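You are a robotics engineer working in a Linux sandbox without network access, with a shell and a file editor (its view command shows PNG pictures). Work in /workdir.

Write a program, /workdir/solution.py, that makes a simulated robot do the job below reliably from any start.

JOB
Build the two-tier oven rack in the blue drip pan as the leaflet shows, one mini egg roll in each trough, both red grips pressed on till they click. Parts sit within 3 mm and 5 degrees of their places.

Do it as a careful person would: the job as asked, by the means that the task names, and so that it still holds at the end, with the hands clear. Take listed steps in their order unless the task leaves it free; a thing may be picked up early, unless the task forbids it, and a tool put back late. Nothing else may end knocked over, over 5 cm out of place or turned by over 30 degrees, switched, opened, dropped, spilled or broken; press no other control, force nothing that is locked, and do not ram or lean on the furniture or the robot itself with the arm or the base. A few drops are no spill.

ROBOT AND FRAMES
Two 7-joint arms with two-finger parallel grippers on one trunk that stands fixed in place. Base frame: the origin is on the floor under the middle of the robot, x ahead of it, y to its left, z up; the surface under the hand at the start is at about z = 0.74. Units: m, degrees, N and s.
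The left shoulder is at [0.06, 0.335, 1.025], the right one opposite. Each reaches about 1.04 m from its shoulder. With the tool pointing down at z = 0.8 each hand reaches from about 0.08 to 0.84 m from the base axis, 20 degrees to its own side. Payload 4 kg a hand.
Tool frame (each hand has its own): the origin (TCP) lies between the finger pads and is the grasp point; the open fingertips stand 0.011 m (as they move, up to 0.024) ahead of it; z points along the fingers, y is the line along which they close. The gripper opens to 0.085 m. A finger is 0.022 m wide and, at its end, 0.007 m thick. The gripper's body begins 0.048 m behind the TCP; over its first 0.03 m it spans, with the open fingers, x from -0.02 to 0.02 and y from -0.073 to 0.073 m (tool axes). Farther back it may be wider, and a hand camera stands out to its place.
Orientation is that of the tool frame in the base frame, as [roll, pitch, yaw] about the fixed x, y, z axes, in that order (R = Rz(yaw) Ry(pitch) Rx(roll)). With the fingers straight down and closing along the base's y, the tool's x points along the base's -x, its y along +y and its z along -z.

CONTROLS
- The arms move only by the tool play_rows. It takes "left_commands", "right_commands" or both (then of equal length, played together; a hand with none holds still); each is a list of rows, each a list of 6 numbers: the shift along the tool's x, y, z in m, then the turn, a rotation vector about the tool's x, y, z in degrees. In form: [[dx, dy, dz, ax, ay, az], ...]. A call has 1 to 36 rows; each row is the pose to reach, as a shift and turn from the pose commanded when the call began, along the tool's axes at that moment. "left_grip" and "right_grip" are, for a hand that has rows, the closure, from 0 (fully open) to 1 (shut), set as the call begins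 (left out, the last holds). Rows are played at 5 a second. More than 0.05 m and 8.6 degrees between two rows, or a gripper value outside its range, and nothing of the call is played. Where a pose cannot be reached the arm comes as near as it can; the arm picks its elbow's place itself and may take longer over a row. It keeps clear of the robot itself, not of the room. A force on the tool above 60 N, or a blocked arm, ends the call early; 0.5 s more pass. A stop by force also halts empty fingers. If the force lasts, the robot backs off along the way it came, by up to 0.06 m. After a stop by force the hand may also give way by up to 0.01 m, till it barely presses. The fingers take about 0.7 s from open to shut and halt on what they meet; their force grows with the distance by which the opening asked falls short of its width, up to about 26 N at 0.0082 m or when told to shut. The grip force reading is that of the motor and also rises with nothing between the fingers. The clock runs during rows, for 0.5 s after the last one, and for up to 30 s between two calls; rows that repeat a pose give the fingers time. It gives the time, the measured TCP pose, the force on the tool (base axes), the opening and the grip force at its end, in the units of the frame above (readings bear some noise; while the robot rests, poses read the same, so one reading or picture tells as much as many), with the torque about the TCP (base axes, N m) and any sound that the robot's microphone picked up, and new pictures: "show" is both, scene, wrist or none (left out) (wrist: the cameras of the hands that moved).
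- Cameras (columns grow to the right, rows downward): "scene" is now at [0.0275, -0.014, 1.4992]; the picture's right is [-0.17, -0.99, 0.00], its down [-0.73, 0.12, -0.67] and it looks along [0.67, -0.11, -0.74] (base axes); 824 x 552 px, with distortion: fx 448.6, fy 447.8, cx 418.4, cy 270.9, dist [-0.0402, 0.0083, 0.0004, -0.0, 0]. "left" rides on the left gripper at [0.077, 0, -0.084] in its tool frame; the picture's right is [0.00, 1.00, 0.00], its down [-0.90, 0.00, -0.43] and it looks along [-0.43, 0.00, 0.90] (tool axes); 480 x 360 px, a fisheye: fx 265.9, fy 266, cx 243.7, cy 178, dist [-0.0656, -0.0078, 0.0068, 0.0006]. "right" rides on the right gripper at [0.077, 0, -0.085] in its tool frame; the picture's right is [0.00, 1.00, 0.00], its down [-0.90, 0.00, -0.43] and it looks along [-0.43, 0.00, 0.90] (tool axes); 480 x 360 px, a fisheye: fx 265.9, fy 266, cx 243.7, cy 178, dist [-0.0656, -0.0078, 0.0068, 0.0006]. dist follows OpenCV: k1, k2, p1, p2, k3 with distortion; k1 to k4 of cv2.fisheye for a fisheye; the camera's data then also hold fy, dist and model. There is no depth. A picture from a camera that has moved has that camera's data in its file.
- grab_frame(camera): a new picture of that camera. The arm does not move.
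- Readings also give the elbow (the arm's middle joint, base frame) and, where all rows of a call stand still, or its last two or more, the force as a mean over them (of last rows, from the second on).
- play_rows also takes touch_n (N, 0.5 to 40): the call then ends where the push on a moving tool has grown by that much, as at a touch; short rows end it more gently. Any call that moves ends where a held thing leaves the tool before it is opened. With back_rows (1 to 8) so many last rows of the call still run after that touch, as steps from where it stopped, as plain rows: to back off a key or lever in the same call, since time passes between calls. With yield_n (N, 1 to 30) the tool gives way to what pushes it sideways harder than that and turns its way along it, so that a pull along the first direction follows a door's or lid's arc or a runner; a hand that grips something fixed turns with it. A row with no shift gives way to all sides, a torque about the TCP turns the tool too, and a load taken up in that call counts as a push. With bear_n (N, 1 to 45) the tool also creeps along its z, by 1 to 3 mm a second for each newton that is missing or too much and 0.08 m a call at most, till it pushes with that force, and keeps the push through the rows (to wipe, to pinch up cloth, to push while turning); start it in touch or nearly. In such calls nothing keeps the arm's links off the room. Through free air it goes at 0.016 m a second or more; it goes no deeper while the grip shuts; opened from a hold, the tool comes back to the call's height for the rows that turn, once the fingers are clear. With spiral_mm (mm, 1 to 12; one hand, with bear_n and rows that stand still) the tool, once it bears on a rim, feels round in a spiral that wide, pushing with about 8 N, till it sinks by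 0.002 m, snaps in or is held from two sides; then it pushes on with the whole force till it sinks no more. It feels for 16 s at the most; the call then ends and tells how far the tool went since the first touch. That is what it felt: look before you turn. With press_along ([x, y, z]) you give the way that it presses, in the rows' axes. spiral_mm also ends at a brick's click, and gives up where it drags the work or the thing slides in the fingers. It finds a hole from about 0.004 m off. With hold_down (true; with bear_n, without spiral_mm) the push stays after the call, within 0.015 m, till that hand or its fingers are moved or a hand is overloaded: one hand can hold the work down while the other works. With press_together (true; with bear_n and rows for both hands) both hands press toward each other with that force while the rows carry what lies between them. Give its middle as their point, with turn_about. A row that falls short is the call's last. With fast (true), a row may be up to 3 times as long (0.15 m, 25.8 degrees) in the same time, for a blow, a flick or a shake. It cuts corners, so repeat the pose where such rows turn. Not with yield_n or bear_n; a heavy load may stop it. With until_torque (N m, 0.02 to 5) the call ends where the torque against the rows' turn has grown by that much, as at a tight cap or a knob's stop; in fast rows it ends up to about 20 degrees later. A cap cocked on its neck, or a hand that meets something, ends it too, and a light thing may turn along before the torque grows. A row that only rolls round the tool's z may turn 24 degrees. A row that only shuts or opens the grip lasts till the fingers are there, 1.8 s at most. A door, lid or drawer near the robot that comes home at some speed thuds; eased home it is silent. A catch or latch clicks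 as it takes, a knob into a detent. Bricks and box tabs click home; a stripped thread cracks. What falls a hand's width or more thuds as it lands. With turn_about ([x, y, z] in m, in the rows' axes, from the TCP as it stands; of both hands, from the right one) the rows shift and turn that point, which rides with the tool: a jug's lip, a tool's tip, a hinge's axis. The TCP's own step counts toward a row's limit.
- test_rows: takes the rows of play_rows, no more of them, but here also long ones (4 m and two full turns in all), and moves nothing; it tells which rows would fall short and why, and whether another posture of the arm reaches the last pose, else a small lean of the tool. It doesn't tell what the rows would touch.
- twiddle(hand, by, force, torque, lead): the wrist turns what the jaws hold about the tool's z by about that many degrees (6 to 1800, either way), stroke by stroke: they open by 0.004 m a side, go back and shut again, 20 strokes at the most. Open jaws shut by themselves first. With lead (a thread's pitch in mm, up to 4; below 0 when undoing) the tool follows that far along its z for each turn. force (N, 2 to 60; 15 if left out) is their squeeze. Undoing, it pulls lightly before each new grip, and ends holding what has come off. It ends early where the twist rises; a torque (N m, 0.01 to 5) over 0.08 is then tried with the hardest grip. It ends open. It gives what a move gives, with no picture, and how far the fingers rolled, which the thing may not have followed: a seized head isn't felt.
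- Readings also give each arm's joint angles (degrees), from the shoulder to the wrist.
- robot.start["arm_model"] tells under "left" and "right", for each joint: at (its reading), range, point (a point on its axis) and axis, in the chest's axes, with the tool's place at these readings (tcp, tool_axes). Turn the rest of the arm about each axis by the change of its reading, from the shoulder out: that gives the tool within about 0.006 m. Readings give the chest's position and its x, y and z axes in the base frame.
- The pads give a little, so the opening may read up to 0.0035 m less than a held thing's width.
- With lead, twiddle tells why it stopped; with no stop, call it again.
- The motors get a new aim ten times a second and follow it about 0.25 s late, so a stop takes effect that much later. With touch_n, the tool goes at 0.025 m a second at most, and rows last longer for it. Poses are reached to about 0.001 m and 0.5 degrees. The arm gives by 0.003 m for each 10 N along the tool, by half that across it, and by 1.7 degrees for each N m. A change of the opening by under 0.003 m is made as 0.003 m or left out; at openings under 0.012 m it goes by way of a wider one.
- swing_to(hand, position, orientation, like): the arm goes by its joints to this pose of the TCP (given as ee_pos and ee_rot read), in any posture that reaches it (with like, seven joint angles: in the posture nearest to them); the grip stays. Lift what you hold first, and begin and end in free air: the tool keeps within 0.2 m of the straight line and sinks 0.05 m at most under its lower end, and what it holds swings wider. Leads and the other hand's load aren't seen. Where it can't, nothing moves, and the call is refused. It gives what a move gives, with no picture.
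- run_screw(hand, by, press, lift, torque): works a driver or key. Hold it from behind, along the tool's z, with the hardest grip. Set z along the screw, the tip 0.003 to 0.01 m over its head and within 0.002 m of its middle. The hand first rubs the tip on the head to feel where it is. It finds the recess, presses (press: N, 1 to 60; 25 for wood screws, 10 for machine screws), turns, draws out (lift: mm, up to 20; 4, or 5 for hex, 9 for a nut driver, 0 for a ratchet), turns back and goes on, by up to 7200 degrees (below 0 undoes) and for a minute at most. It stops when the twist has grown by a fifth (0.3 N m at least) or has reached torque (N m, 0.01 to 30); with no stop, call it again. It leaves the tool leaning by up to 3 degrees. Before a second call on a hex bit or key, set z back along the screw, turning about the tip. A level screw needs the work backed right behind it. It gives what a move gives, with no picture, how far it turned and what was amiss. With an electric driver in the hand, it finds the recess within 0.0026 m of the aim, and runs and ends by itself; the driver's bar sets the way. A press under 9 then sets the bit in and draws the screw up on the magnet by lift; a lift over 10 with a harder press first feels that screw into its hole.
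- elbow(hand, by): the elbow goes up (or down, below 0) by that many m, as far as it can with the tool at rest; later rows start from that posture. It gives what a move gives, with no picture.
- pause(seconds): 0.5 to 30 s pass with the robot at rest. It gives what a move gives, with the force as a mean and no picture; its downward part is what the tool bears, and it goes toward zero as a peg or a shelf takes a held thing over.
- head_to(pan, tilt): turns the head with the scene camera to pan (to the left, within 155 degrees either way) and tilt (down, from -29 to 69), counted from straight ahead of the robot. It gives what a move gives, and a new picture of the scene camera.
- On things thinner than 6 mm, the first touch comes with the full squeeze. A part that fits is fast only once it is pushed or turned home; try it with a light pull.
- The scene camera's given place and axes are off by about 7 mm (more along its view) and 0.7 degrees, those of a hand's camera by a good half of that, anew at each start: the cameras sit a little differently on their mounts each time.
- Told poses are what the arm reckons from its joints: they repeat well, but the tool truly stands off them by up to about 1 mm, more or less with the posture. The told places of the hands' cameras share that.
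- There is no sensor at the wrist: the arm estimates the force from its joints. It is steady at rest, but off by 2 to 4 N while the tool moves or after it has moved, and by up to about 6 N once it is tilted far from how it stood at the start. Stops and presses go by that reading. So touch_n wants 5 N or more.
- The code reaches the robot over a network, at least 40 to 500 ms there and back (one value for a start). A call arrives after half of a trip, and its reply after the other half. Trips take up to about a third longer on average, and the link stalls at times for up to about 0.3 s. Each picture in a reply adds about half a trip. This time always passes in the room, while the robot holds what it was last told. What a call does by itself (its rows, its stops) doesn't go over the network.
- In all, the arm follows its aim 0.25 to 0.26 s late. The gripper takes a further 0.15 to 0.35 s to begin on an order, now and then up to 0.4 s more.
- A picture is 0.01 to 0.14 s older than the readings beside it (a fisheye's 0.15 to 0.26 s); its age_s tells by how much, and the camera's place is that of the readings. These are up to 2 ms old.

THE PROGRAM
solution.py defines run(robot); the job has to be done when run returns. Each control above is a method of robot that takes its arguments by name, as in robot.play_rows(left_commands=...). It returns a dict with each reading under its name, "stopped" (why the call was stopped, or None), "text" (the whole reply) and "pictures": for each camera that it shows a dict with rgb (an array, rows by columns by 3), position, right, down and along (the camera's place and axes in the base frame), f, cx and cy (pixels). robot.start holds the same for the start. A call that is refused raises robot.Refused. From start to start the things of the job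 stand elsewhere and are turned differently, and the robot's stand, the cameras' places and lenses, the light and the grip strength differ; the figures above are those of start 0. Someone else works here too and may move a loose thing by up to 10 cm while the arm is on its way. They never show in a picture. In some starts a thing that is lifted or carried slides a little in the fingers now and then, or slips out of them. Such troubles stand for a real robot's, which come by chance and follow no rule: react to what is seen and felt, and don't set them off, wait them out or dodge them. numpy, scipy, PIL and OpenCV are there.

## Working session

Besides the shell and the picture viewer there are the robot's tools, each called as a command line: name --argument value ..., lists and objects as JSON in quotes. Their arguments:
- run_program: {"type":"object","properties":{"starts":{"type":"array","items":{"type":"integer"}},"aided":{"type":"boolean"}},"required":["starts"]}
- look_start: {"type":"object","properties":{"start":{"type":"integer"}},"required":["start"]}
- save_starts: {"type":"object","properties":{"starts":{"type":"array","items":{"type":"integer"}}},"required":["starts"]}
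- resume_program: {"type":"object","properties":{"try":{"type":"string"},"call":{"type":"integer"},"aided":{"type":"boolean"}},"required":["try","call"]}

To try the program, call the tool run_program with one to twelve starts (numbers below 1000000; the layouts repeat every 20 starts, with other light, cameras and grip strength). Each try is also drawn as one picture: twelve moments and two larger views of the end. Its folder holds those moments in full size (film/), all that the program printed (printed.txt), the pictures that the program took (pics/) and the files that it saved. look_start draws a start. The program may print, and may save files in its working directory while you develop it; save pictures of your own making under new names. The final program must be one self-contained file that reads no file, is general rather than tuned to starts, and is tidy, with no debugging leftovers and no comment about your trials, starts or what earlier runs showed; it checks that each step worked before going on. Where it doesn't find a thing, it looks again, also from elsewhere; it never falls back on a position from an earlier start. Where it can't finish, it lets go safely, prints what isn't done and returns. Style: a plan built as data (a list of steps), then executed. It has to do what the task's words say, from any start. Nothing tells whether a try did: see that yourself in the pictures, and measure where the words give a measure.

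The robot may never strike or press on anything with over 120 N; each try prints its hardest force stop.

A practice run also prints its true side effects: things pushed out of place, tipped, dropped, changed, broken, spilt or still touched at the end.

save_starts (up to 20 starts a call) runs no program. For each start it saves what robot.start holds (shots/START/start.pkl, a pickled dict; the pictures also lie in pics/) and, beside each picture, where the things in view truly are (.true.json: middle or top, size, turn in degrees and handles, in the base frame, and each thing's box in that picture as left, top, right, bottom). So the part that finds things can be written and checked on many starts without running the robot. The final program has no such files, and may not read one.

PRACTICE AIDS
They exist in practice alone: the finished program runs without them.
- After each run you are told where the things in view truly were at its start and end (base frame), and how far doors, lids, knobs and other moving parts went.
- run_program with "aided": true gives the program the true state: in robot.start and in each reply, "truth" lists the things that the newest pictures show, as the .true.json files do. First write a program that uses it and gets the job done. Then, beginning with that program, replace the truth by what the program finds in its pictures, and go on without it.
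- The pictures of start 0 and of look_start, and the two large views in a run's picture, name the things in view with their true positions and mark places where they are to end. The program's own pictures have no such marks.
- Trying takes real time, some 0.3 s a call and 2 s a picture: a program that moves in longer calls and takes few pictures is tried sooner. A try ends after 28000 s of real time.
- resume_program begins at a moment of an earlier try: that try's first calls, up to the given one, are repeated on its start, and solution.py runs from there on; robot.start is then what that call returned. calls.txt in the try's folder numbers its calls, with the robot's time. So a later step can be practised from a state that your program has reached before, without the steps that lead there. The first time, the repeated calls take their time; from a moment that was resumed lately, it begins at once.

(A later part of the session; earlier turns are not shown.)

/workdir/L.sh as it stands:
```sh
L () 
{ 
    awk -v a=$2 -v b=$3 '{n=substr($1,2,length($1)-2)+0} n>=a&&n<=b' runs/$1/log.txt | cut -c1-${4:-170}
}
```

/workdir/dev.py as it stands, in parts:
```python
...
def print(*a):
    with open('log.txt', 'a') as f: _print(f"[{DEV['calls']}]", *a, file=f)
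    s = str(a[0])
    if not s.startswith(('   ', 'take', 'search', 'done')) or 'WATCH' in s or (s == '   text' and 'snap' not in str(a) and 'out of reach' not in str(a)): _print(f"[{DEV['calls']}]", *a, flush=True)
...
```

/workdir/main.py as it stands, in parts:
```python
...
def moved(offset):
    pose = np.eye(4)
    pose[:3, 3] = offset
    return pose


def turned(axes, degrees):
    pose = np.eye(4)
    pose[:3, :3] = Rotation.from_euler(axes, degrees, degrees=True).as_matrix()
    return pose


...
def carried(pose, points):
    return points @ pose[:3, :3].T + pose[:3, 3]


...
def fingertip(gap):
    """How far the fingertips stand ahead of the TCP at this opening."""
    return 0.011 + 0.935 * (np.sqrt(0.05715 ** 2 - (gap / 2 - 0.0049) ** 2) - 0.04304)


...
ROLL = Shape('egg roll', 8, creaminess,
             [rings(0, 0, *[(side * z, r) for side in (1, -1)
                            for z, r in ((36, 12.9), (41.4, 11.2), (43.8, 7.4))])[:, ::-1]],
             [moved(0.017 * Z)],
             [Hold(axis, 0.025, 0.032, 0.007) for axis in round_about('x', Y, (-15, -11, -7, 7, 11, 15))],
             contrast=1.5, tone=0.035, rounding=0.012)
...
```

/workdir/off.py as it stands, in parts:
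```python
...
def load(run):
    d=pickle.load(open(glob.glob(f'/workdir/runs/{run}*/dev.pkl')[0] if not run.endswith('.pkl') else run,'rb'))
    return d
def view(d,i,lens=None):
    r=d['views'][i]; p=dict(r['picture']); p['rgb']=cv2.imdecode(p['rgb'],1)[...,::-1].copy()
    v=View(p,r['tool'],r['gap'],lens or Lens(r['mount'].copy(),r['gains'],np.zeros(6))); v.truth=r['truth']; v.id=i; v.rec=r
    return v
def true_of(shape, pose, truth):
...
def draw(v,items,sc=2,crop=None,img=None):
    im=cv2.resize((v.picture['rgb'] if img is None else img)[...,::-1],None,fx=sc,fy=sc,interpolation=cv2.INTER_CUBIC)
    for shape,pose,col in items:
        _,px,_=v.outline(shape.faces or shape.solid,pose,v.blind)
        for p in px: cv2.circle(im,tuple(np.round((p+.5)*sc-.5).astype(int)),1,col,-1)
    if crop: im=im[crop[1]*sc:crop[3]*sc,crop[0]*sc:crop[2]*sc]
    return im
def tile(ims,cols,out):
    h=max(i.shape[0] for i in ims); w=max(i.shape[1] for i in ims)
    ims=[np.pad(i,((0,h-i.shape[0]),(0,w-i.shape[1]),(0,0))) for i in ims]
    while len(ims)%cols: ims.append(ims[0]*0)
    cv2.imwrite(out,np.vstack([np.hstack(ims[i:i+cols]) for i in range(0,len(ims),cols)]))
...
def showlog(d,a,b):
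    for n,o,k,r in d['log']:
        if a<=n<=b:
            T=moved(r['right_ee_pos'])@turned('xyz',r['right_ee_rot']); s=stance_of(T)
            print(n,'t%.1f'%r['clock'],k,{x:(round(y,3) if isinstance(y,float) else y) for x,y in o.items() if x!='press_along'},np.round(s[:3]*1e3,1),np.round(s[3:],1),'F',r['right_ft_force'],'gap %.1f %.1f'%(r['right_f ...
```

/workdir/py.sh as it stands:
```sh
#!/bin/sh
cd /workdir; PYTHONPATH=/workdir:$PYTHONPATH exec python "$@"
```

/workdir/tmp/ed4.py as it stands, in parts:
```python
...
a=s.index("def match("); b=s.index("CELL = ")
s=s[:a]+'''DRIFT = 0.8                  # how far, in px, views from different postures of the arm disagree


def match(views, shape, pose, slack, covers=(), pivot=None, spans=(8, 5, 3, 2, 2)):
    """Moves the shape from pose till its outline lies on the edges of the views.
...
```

```bash
cd /workdir; source L.sh; grep -h "centred" runs/037_*/log.txt | cut -c1-120 | head -30; L 037_start19 395 436 170 | grep -v "stops so far: ., the hardest at 70 N'\]" | tail -42; cat > tmp/a.py <<'EOF'
from off import *
d=load('037_start19'); showlog(d,420,436)
EOF
./py.sh tmp/a.py | cut -c1-170
```

```text
[59]    centred lower rack calls 6 lift 2.3 true [0. 0.] 0.0 F [1.6, -1.8, -0.9] [0.9, -0.4, -3.1]
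[136]    centred leg calls 7 lift 0.1 true [ 0. -1.] 0.0 F [0.3, -0.4, 5.1] [-0.5, -1.7, 2.5]
[154]    centred leg calls 4 lift 0.1 true [ 1. -1.] 0.0 F [-0.2, -1.5, 3.4] [1.3, 0.8, 1.6]
[176]    centred leg calls 6 lift 0.2 true [0. 0.] 0.0 F [-0.8, -2.1, 3.7] [1.6, -0.2, -1.2]
[192]    centred leg calls 2 lift 1.6 true [0. 0.] 0.0 F [2.1, -1.9, -1.2] [2.0, -1.4, -2.7]
[214]    centred upper rack calls 2 lift 2.7 true [0. 0.] 0.0 F [1.2, -1.1, -2.2] [1.2, -0.8, -2.7]
[62]    centred lower rack calls 6 lift 0.8 true [0. 0.] -1.0 F [-1.7, 0.3, 6.6] [-1.0, 0.5, -1.2]
[164]    centred leg calls 6 lift 0.0 true [ 1. -1.] -1.0 F [-1.5, -1.0, 5.5] [-0.1, -1.8, 2.2]
[183]    centred leg calls 4 lift 0.0 true [ 0. -1.] 0.0 F [-2.6, -0.4, 3.9] [-1.1, -0.9, -0.1]
[200]    centred leg calls 2 lift 0.0 true [ 0. -1.] 0.0 F [-1.3, -1.2, 5.7] [-0.2, -0.7, 0.8]
[222]    centred leg calls 4 lift 2.0 true [ 0. -1.] 0.0 F [-0.4, -1.0, 1.0] [0.3, -1.2, 0.4]
[245]    centred upper rack calls 2 lift 2.5 true [0. 0.] -1.0 F [-0.8, -0.7, -0.6] [-0.1, -0.6, -2.5]
[59]    centred lower rack calls 4 lift -0.2 true [0. 1.] 0.0 F [-3.8, 1.1, 7.0] [-0.7, 2.4, 0.8]
[228]    centred leg calls 4 lift 0.0 true [0. 1.] 0.0 F [-3.1, 1.1, 4.5] [-2.8, 0.3, 2.6]
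[247]    centred leg calls 4 lift 0.3 true [-1.  0.] 0.0 F [-3.0, -0.5, 3.7] [-3.0, 2.5, -1.1]
[263]    centred leg calls 2 lift 0.0 true [-1.  0.] 0.0 F [-5.4, 0.0, 2.3] [-4.4, 0.5, -1.2]
[281]    centred leg calls 4 lift 0.0 true [0. 0.] 1.0 F [-3.7, 0.3, 5.5] [-2.5, 0.3, 0.2]
[306]    centred upper rack calls 4 lift 2.3 true [1. 0.] 0.0 F [-2.8, 0.5, -1.1] [-0.9, 0.7, -1.9]
[57]    centred lower rack calls 4 lift 2.0 true [0. 0.] 0.0 F [0.6, -0.4, 1.9] [0.5, -0.5, 1.4]
[129]    centred leg calls 2 lift 0.0 true [0. 0.] 0.0 F [1.2, 1.5, 6.5] [2.1, 1.6, 3.2]
[146]    centred leg calls 2 lift 0.0 true [0. 0.] 0.0 F [0.7, 0.0, 7.6] [1.6, 0.4, 5.1]
[165]    centred leg calls 2 lift 0.0 true [0. 0.] 0.0 F [-1.1, 0.3, 7.0] [-0.5, 0.9, 3.4]
[186]    centred leg calls 4 lift 0.2 true [ 1. -1.] 0.0 F [1.9, 0.2, 7.1] [1.3, -0.7, 2.1]
[209]    centred upper rack calls 2 lift 2.2 true [ 1. -1.] 0.0 F [0.8, 1.7, 4.5] [0.1, 1.7, 2.7]
[395]    load red grip - gap 15.1 F 27.1
[395]    fit red grip held 0.97/1 moved 0.4 0.7 -
[395]    fit drip pan  1.00/1 moved 1.5 0.3 (0.6 0.8 0.0|-0.1 t0)
[395]    fit upper rack  0.92/1 moved 0.9 0.3 (-0.1 0.5 -0.0|-0.7 t0)
[398]    lowered short 1.4 [-3.1, 1.0, 0.5] [27.0, 53.6, 48.4, 66.7, -39.0, 74.4, 23.6]
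[399]    text ['heard: snap']
[402] done: red grip on to the tab at 100 mm
[410] search egg roll 4 missing 0 (7.6 7.3 15.6|-1.2 t10)
[418] take egg roll cost 14.0 [   0.66   -0.23    0.8    -6.35   -5.58 -174.75] -> [   0.65   -0.11    0.86    7.1    -0.71 -174.75]
[423]    fit egg roll  0.95/1 moved 2.1 0.5 (5.7 3.5 13.3|-0.1 t10)
[425]    text ['stops so far: 1, the hardest at 69 N', 'stopped in row 2 (right hand): the force on the tool passed its limit at 69 N (the readings are from after the sto
[425] egg roll into the upper trough at -66 mm: stopped in row 2 (right hand): the force on the tool passed its limit at 69 N (the readings are from after the stop); the 
[425] take egg roll cost 12.4 [   0.66   -0.23    0.8    -6.31   -5.63 -174.27] -> [   0.65   -0.11    0.86    7.1    -0.71 -174.75]
[426]    text ['stops so far: 1, the hardest at 69 N']
[427]    text ['stops so far: 1, the hardest at 69 N']
[428]    text ['stops so far: 1, the hardest at 69 N']
[428]    fit egg roll  0.90/1 moved 0.4 0.2 (5.4 3.7 13.3|-0.3 t10)
[429]    text ['stops so far: 1, the hardest at 69 N']
[430]    text ['stops so far: 2, the hardest at 69 N', 'stopped in row 2 (right hand): the force on the tool passed its limit at 69 N (the readings are from after the sto
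[430] egg roll into the upper trough at -66 mm: stopped in row 2 (right hand): the force on the tool passed its limit at 69 N (the readings are from after the stop); the 
[430] take egg roll cost 12.2 [   0.66   -0.23    0.8    -6.32   -5.61 -174.45] -> [   0.65   -0.11    0.86    7.1    -0.71 -174.75]
[431]    text ['stops so far: 2, the hardest at 69 N']
[432]    text ['stops so far: 2, the hardest at 69 N']
[433]    text ['stops so far: 2, the hardest at 69 N']
[433]    fit egg roll  0.91/1 moved 0.4 0.1 (5.7 3.5 13.3|-0.2 t10)
[434]    text ['stops so far: 2, the hardest at 69 N']
[435]    text ['stops so far: 3, the hardest at 70 N', 'stopped in row 2 (right hand): the force on the tool passed its limit at 70 N (the readings are from after the sto
[435] egg roll into the upper trough at -66 mm: stopped in row 2 (right hand): the force on the tool passed its limit at 70 N (the readings are from after the stop); the 
[435] take egg roll cost 12.3 [   0.66   -0.23    0.8    -6.31   -5.63 -174.35] -> [   0.65   -0.11    0.86    7.1    -0.71 -174.75]
420 t991.5 13 {'right_grip': 0.702} [ 659.2 -225.7  847.4] [  -6.6   -5.1 -174.7] F [-2.1, 2.7, 6.1] gap 24.8 0.1 
421 t992.5 2 {} [ 658.5 -226.9  850.2] [  -6.2   -5.6 -174.6] F [-1.8, 1.5, 1.0] gap 24.8 0.1 
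422 t993.5 2 {} [ 660.  -227.1  853.9] [  -6.2   -5.6 -174.6] F [-2.9, 2.8, 0.4] gap 24.8 0.1 
423 t994.3 1 {'show': 'wrist'} [ 659.9 -227.2  853.7] [  -6.2   -5.6 -174.6] F [-2.9, 3.0, 0.3] gap 24.8 0.1 
424 t995.4 2 {} [ 667.2 -230.1  847.9] [  -8.1   -6.9 -174.8] F [-8.4, 4.6, 38.1] gap 25.9 3.7 
425 t996.4 2 {} [ 669.5 -230.8  847.9] [  -8.2   -7.1 -174.3] F [-3.4, 3.4, 4.1] gap 24.8 0.1 stopped in row 2 (right hand): the force
426 t997.7 1 {'right_grip': 1.0} [ 669.5 -229.6  846.9] [  -7.1   -7.1 -174.1] F [-3.2, 1.3, 0.0] gap 0.0 22.3 
427 t1000.0 8 {'right_grip': 0.702} [ 657.  -225.5  853.4] [  -6.3   -5.8 -174.2] F [-2.6, 2.4, -0.4] gap 24.8 0.1 
428 t1000.8 1 {'show': 'wrist'} [ 657.2 -225.6  853.7] [  -6.3   -5.8 -174.2] F [-2.6, 2.5, -0.4] gap 24.8 0.0 
429 t1001.9 2 {} [ 666.3 -229.9  847.6] [  -8.3   -7.1 -174.8] F [-10.4, 5.9, 37.1] gap 25.9 2.7 
430 t1002.8 2 {} [ 669.1 -231.5  847.8] [  -8.9   -7.1 -174.8] F [-0.7, 1.0, 4.1] gap 24.8 0.0 stopped in row 2 (right hand): the force
431 t1004.4 1 {'right_grip': 1.0} [ 668.2 -229.9  846.8] [  -7.5   -7.2 -174.7] F [-0.7, -0.5, 1.2] gap 0.0 21.8 
432 t1006.6 8 {'right_grip': 0.702} [ 657.3 -225.9  853.1] [  -6.5   -5.3 -174.6] F [-3.2, 0.9, 0.9] gap 24.8 0.1 
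433 t1007.4 1 {'show': 'wrist'} [ 657.2 -226.   853. ] [  -6.5   -5.3 -174.6] F [-3.2, 0.9, 1.0] gap 24.8 0.0 
434 t1008.6 2 {} [ 666.4 -229.7  847. ] [  -8.6   -6.6 -174.6] F [-11.2, 6.4, 35.4] gap 25.9 3.2 
435 t1009.6 2 {} [ 668.7 -231.4  847.5] [  -8.8   -7.1 -174.6] F [-2.6, 0.4, 1.4] gap 24.8 0.0 stopped in row 2 (right hand): the force
436 t1011.1 1 {'right_grip': 1.0} [ 669.5 -231.4  850.5] [  -7.4   -7.2 -174.6] F [-3.2, -2.0, 8.1] gap 0.0 21.8 
```

```bash
cd /workdir; source L.sh; grep -v "^\[[0-9]*\]    \|done:" runs/037_start19/log.txt | cut -c1-150 | head -60; grep -n "WATCH" runs/037_start19/log.txt | head -5
```

```text
[17] search drip pan 1 missing 0
[17] search lower rack 1 missing 0
[43] search upper rack 1 missing 0
[43] search egg roll 8 missing 0
[43] search red grip 2 missing 0 [432.36 -87.99 748.  ]
[43] search leg 4 missing 0
[43] take lower rack cost 0.0 [   0.62   -0.45    0.77   -0.      0.   -100.07] -> [  0.65  -0.17   0.77  -0.    -0.   -85.08]
[62] take egg roll cost 6.5 [ 0.64  0.17  0.77 10.25 -6.38 -7.76] -> [   0.65   -0.1     0.79  -11.35    4.09 -175.67]
[72] SLID egg roll (20.9 -122.0 72.4|10.8 t0) in tool [  6.99 134.63 -48.75]
[72] egg roll into the lower trough at -66 mm: the egg roll has slipped out of the hand
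[81] search egg roll 8 missing 0 (31.2 15.4 28.5|-11.5 t0)
[91] take egg roll cost 3.5 [ 0.63  0.12  0.77  6.26 -5.89 -7.88] -> [   0.65   -0.1     0.79   -7.38    4.41 -175.5 ]
[116] search egg roll 7 missing 0 (261.7 102.6 30.6|51.1 t13)
[129] take egg roll cost 2.3 [ 0.63  0.07  0.77  6.93 -0.96 -7.91] -> [   0.65   -0.15    0.79   -6.98   -0.58 -175.22]
[153] search egg roll 6 missing 0 (258.4 102.8 31.9|51.6 t12)
[163] take egg roll cost 2.3 [ 0.52  0.19  0.77  6.95 -0.81 -6.64] -> [   0.65   -0.19    0.79   -6.97   -0.59 -175.12]
[187] search egg roll 5 missing 0 (2.3 5.5 16.2|-0.4 t9)
[196] take egg roll cost 2.4 [ 0.62  0.02  0.77  6.94 -0.9  -7.36] -> [   0.66   -0.23    0.79   -6.97   -0.6  -175.11]
[213] take leg cost 0.0 [   0.53   -0.08    0.8    -4.33   -2.5  -240.  ] -> [   0.72   -0.26    0.81   -4.1    -2.86 -235.16]
[231] take leg cost 0.2 [   0.53   -0.12    0.8    -9.85   -1.74 -260.  ] -> [   0.7    -0.06    0.81   -2.62   -9.65 -195.17]
[250] take leg cost 0.0 [   0.53   -0.16    0.8    -0.      0.   -120.  ] -> [  0.58  -0.08   0.81  -0.    -0.   -55.07]
[266] take leg cost 0.0 [   0.53   -0.2     0.8    -0.      0.   -120.  ] -> [  0.6   -0.28   0.81  -0.    -0.   -54.73]
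[290] take upper rack cost 1.0 [   0.84   -0.49    0.77    0.48  -25.   -178.9 ] -> [  0.65  -0.17   0.84  24.89   2.32 -84.68]
[311] take red grip cost 0.0 [  0.52  -0.28   0.77  -4.    -3.   -53.16] -> [   0.65   -0.45    0.77   -0.      5.   -180.  ]
[325] take red grip cost 3.5 [   0.65   -0.47    0.77   35.     -0.07 -270.12] -> [   0.69   -0.48    0.77   47.63  -27.5  -120.  ]
[339] take red grip cost 0.0 [   0.7    -0.46    0.77   -2.52   -4.32 -210.25] -> [   0.64   -0.07    0.88    0.48   -4.98 -174.53]
[357] take red grip cost 0.0 [   0.43   -0.09    0.76   -0.      0.   -178.35] -> [   0.65   -0.45    0.76    0.     -0.   -270.  ]
[371] take red grip cost 3.4 [   0.65   -0.47    0.77   39.99   -0.89 -271.28] -> [   0.69   -0.48    0.77   43.3   -25.   -120.  ]
[386] take red grip cost 0.0 [  0.7   -0.46   0.77   0.    -0.   -30.09] -> [   0.66   -0.27    0.88   -0.      0.   -174.7 ]
[410] search egg roll 4 missing 0 (7.6 7.3 15.6|-1.2 t10)
[418] take egg roll cost 14.0 [   0.66   -0.23    0.8    -6.35   -5.58 -174.75] -> [   0.65   -0.11    0.86    7.1    -0.71 -174.75]
[425] egg roll into the upper trough at -66 mm: stopped in row 2 (right hand): the force on the tool passed its limit at 69 N (the readings are from a
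[425] take egg roll cost 12.4 [   0.66   -0.23    0.8    -6.31   -5.63 -174.27] -> [   0.65   -0.11    0.86    7.1    -0.71 -174.75]
[430] egg roll into the upper trough at -66 mm: stopped in row 2 (right hand): the force on the tool passed its limit at 69 N (the readings are from a
[430] take egg roll cost 12.2 [   0.66   -0.23    0.8    -6.32   -5.61 -174.45] -> [   0.65   -0.11    0.86    7.1    -0.71 -174.75]
[435] egg roll into the upper trough at -66 mm: stopped in row 2 (right hand): the force on the tool passed its limit at 70 N (the readings are from a
[435] take egg roll cost 12.3 [   0.66   -0.23    0.8    -6.31   -5.63 -174.35] -> [   0.65   -0.11    0.86    7.1    -0.71 -174.75]
[441] egg roll into the upper trough at -66 mm: stopped in row 2 (right hand): the force on the tool passed its limit at 67 N (the readings are from a
[441] take egg roll cost 12.6 [   0.66   -0.23    0.8    -6.3    -5.64 -174.17] -> [   0.65   -0.11    0.86    7.1    -0.71 -174.75]
[446] egg roll into the upper trough at -66 mm: stopped in row 2 (right hand): the force on the tool passed its limit at 68 N (the readings are from a
[446] take egg roll cost 12.4 [   0.66   -0.23    0.8    -6.3    -5.65 -174.17] -> [   0.65   -0.11    0.86    7.1    -0.71 -174.75]
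[451] egg roll into the upper trough at -66 mm: stopped in row 2 (right hand): the force on the tool passed its limit at 69 N (the readings are from a
[453] VERDICT CHECK lower rack 1.0/1.0/1 egg roll 72.0/72.0/1 leg 1.2/2.2/0 upper rack 1.0/1.4/1 red grip 1.6/1.4/1
[453] cpu 120 views 142
```

```bash
cd /workdir; source L.sh; L 037_start19 62 92 150; cat > tmp/a.py <<'EOF'
from off import *
d=load('037_start19'); showlog(d,63,73)
ids=[i for i in d['views'] if 66<=i<=90][:8]; print(ids)
for i in ids[:3]: print(i,[(t['centre'],t['yaw'],t['tilt']) for t in d['views'][i]['truth'] if 'roll' in t['name']])
ims=[]
for i in ids:
    v=view(d,i); ims.append(draw(v,[(ROLL,p,(0,0,255)) for n,p,b,h in v.rec['parts'] if n=='egg roll'],1))
tile(ims,3,'tmp/v.png')
EOF
./py.sh tmp/a.py | cut -c1-400
```

```text
[62]    fit drip pan  1.00/1 moved 0.4 0.0 (-0.6 1.2 0.0|-0.1 t0)
[62]    fit lower rack  0.95/1 moved 0.2 0.1 (-0.5 0.1 0.0|-0.2 t0)
[62] done: lower rack into the pan
[62] take egg roll cost 6.5 [ 0.64  0.17  0.77 10.25 -6.38 -7.76] -> [   0.65   -0.1     0.79  -11.35    4.09 -175.67]
[65]    fit egg roll  0.98/1 moved 1.2 0.4 (-1.8 0.6 -0.0|-0.9 t0)
[67]    fit egg roll  0.97/1 moved 0.4 0.3 (-1.4 0.7 -0.0|-0.6 t0)
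[67]    unmoved True
[69]    took gap 24.8 F 0.0 [28.3, 78.2, -64.3, 29.3, 60.8, 76.3, 118.3]
[72] SLID egg roll (20.9 -122.0 72.4|10.8 t0) in tool [  6.99 134.63 -48.75]
[72]    load egg roll (20.9 -122.0 72.4|10.8 t0) gap 24.8 F 0.0
[72] egg roll into the lower trough at -66 mm: the egg roll has slipped out of the hand
[81] search egg roll 8 missing 0 (31.2 15.4 28.5|-11.5 t0)
[91] take egg roll cost 3.5 [ 0.63  0.12  0.77  6.26 -5.89 -7.88] -> [   0.65   -0.1     0.79   -7.38    4.41 -175.5 ]
63 t145.6 1 {'right_grip': 1.0} [ 651.8 -168.9  881.8] [ -0.8   0.2 -85.2] F [-2.1, 1.5, 0.2] gap 0.0 22.1 
64 t150.8 19 {'right_grip': 0.702} [633.  159.5 828.9] [10.3 -6.1 -7.9] F [-1.2, 0.3, -0.2] gap 24.8 0.1 
65 t151.6 1 {'show': 'wrist'} [632.8 159.7 829. ] [10.3 -6.1 -7.9] F [-1.1, 0.5, -0.3] gap 24.8 0.1 
66 t152.7 2 {} [638.1 170.8 798.2] [10.4 -6.  -7.4] F [-0.4, 0.9, -0.9] gap 24.8 0.1 
67 t153.5 1 {'show': 'wrist'} [638.4 170.6 798.9] [10.4 -6.  -7.4] F [-0.5, 0.6, -0.7] gap 24.8 0.0 
68 t157.0 14 {'touch_n': 14} [638.6 170.8 777.1] [10.6 -6.  -7.3] F [-3.5, 1.2, 2.4] gap 25.6 1.6 
69 t159.0 7 {} [638.2 170.7 809.7] [10.4 -6.  -7.4] F [-0.8, -0.1, 0.1] gap 24.8 0.0 
70 t165.0 27 {} [646.4 -90.5 850. ] [ -10.3    3.6 -169.3] F [-2.7, 2.2, 1.8] gap 24.8 0.0 
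71 t166.4 4 {} [ 646.8 -100.1  849.4] [ -11.1    3.6 -175.7] F [-1.7, 0.4, 1.4] gap 24.8 0.0 
72 t167.2 1 {'show': 'wrist'} [ 646.7 -100.1  849.3] [ -11.1    3.6 -175.7] F [-1.7, 0.4, 1.4] gap 24.8 0.0 
73 t173.0 25 {} [ 656.4 -123.8  910.3] [  8.5   4.8 -60.1] F [-2.4, 1.2, -0.4] gap 24.8 0.0 
[67, 72, 74, 76, 79, 81, 84, 86]
67 [([0.523, 0.187, 0.757], -6.0, 0), ([0.517, 0.135, 0.757], -6.0, 0), ([0.511, 0.083, 0.757], -6.0, 0), ([0.505, 0.032, 0.757], -6.0, 0), ([0.642, 0.173, 0.757], -6.0, 0), ([0.636, 0.122, 0.757], -6.0, 0), ([0.63, 0.07, 0.757], -6.0, 0), ([0.625, 0.018, 0.757], -6.0, 0)]
72 [([0.523, 0.187, 0.757], -6.0, 0), ([0.517, 0.135, 0.757], -6.0, 0), ([0.511, 0.083, 0.757], -6.0, 0), ([0.505, 0.032, 0.757], -6.0, 0), ([0.642, 0.178, 0.757], -6.0, 23), ([0.636, 0.122, 0.757], -6.0, 0), ([0.63, 0.07, 0.757], -6.0, 0), ([0.625, 0.018, 0.757], -6.0, 0)]
74 [([0.523, 0.187, 0.757], -6.0, 0), ([0.517, 0.135, 0.757], -6.0, 0), ([0.511, 0.083, 0.757], -6.0, 0), ([0.505, 0.032, 0.757], -6.0, 0), ([0.642, 0.178, 0.757], -6.0, 23), ([0.636, 0.122, 0.757], -6.0, 0), ([0.63, 0.07, 0.757], -6.0, 0), ([0.625, 0.018, 0.757], -6.0, 0)]
```

View /workdir/tmp/v.png

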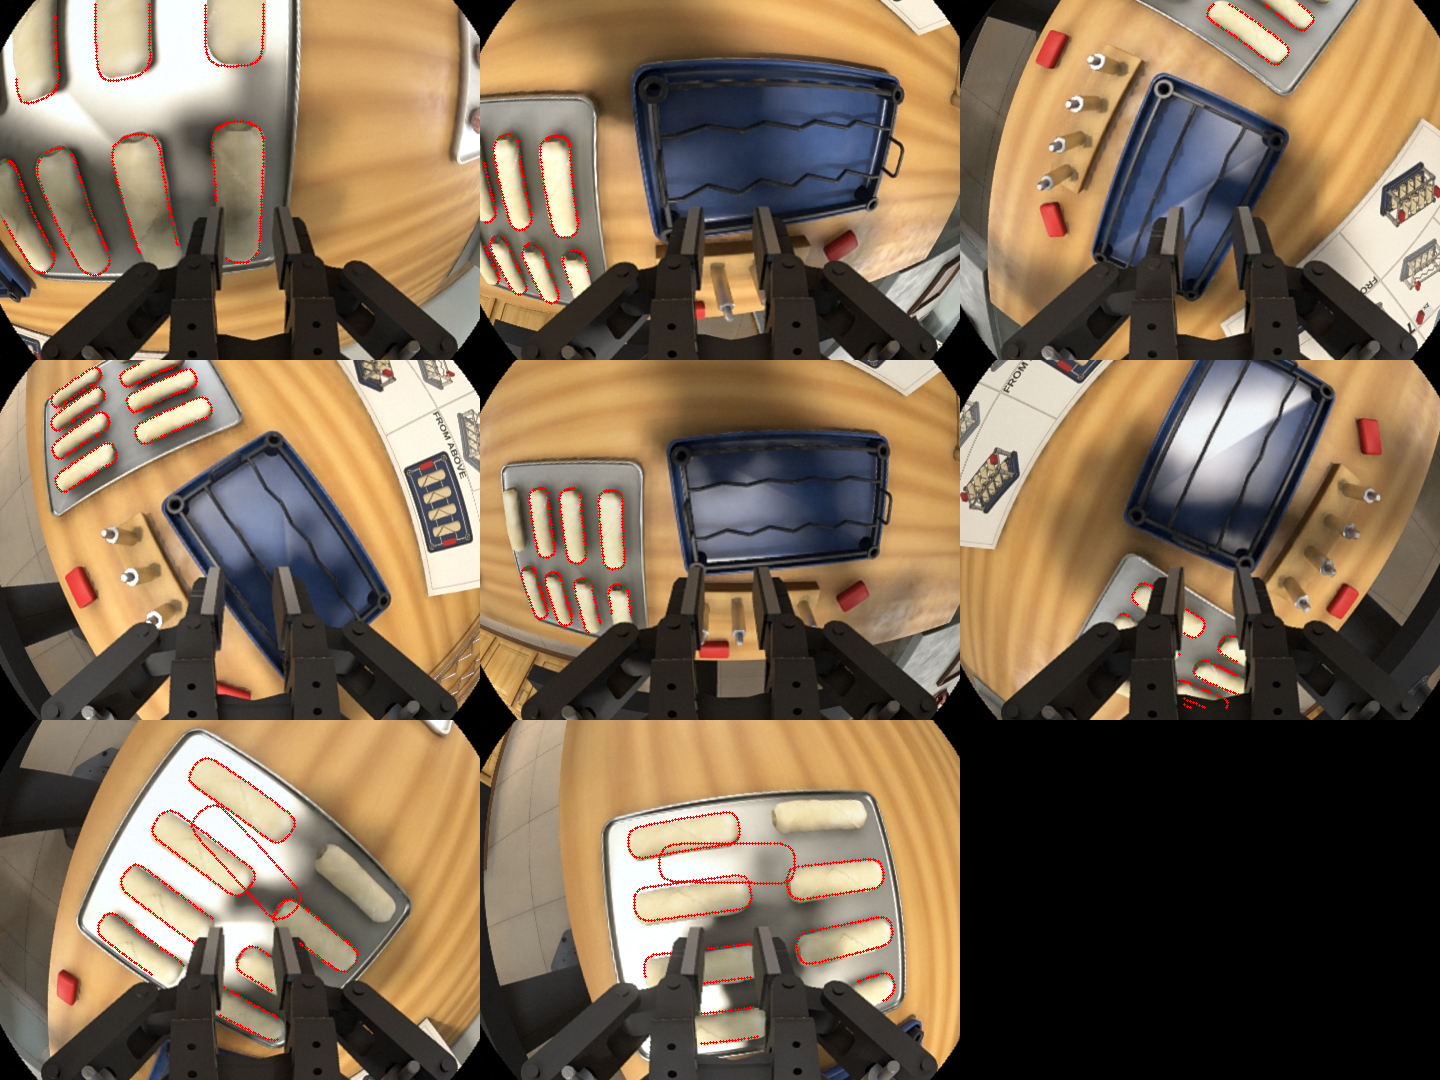

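```bash
cd /workdir; cat > tmp/wstat.py <<'EOF'
from off import *
rows=[]
for r in sorted(glob.glob('/workdir/runs/03[67]_*')+[x for a in sys.argv[1:] for x in glob.glob(f'/workdir/runs/{a}*')]):
    if len(sys.argv)>1 and not any(a in r for a in sys.argv[1:]): continue
    d=load(r+'/dev.pkl'); Lg=d['log']
    for k,(n,o,_,x) in enumerate(Lg):
        if o.get('touch_n')==14 and k+1<len(Lg):
            b=Lg[k-1][3]; a=Lg[k+1][3]; v=d['views'].get(n-1)
            if v is None: continue
            T=moved(x['right_ee_pos'])@turned('xyz',x['right_ee_rot']); t=min((t for t in v['truth'] if 'roll' in t['name']),key=lambda t:norm(T[:3,3]-t['centre']))
            loc=carried(inv(T),np.array(t['centre']))*1e3
            w=next((w for i,w in sorted(d['views'].items()) if i>n),None); e=true_of(ROLL,w['tool']@w['in_hand'],w['truth']); ez=(w['tool'][:3,:3].T@e[0])[2] if e else 0
            rows.append((r[-11:],n,loc[1],fingertip(.025)*1e3-loc[2],np.degrees(np.arcsin(T[2,1])),b['right_finger_gap']*1e3,x['right_finger_gap']*1e3,a['right_finger_gap']*1e3,a['right_gripper_force'],x['right_joint angles'][3],ez))
A=np.array([r[2:] for r in rows]); print('side depth spin gap0 gap1 gap2 F2 elbow slip_z',len(A))
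for q in (0,5,50,95,100): print(q,np.percentile(A,q,axis=0))
for r in sorted(rows,key=lambda r:r[7]-r[5])[:8]+sorted(rows,key=lambda r:r[3])[:6]: print(r[0],r[1],np.array(r[2:]))
EOF
./py.sh tmp/wstat.py
```

```text
side depth spin gap0 gap1 gap2 F2 elbow slip_z 107
0 [ -1.94   3.31 -11.03  24.7   25.2   24.8    0.    31.3  -48.75]
5 [-1.37  4.69 -7.13 24.7  25.2  25.2   0.13 38.42 -0.77]
50 [-0.31  6.76 -6.9  24.8  25.2  25.2   0.7  54.9   0.22]
95 [ 0.9   7.69  7.13 25.   25.6  25.57  1.2  96.14  0.94]
100 [  1.54   8.58  11.26  25.    25.6   25.6    1.4  104.4    1.19]
037_start19 68 [ -1.38   3.31  11.26  24.8   25.6   24.8    0.    31.3  -48.75]
/036_start6 63 [ 0.33  6.17  7.07 24.9  25.5  25.2   0.8  33.9   0.89]
/036_start6 77 [ 0.46  7.02  6.97 24.9  25.2  25.2   0.4  50.6   0.8 ]
/036_start6 91 [-0.38  7.34  7.   24.9  25.2  25.2   0.5  55.    1.19]
/036_start6 105 [-0.3   7.13  7.   24.9  25.2  25.2   1.2  56.9  -0.17]
/036_start6 303 [ 0.3   6.53 -7.   24.9  25.2  25.2   0.6  46.5   0.47]
/036_start6 318 [-0.3   7.12  7.3  24.9  25.2  25.2   0.3  67.8  -0.02]
/036_start6 332 [ 1.32  7.86 -7.1  24.9  25.2  25.2   0.7  61.5  -0.17]
037_start19 68 [ -1.38   3.31  11.26  24.8   25.6   24.8    0.    31.3  -48.75]
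036_start14 63 [ -1.22   3.48 -11.03  24.8   25.2   25.2    0.7   43.     0.72]
/036_start8 63 [-1.3   4.18 -6.67 24.8  25.2  25.2   0.3  42.4  -0.48]
/037_start8 66 [-0.55  4.44 -7.14 24.8  25.2  25.2   0.8  42.3   0.76]
036_start14 98 [ 0.16  4.6  -1.27 24.8  25.2  25.2   0.5  47.3   0.63]
036_start19 65 [-1.94  4.65 11.25 24.8  25.6  25.6   1.1  32.6  -3.09]
```

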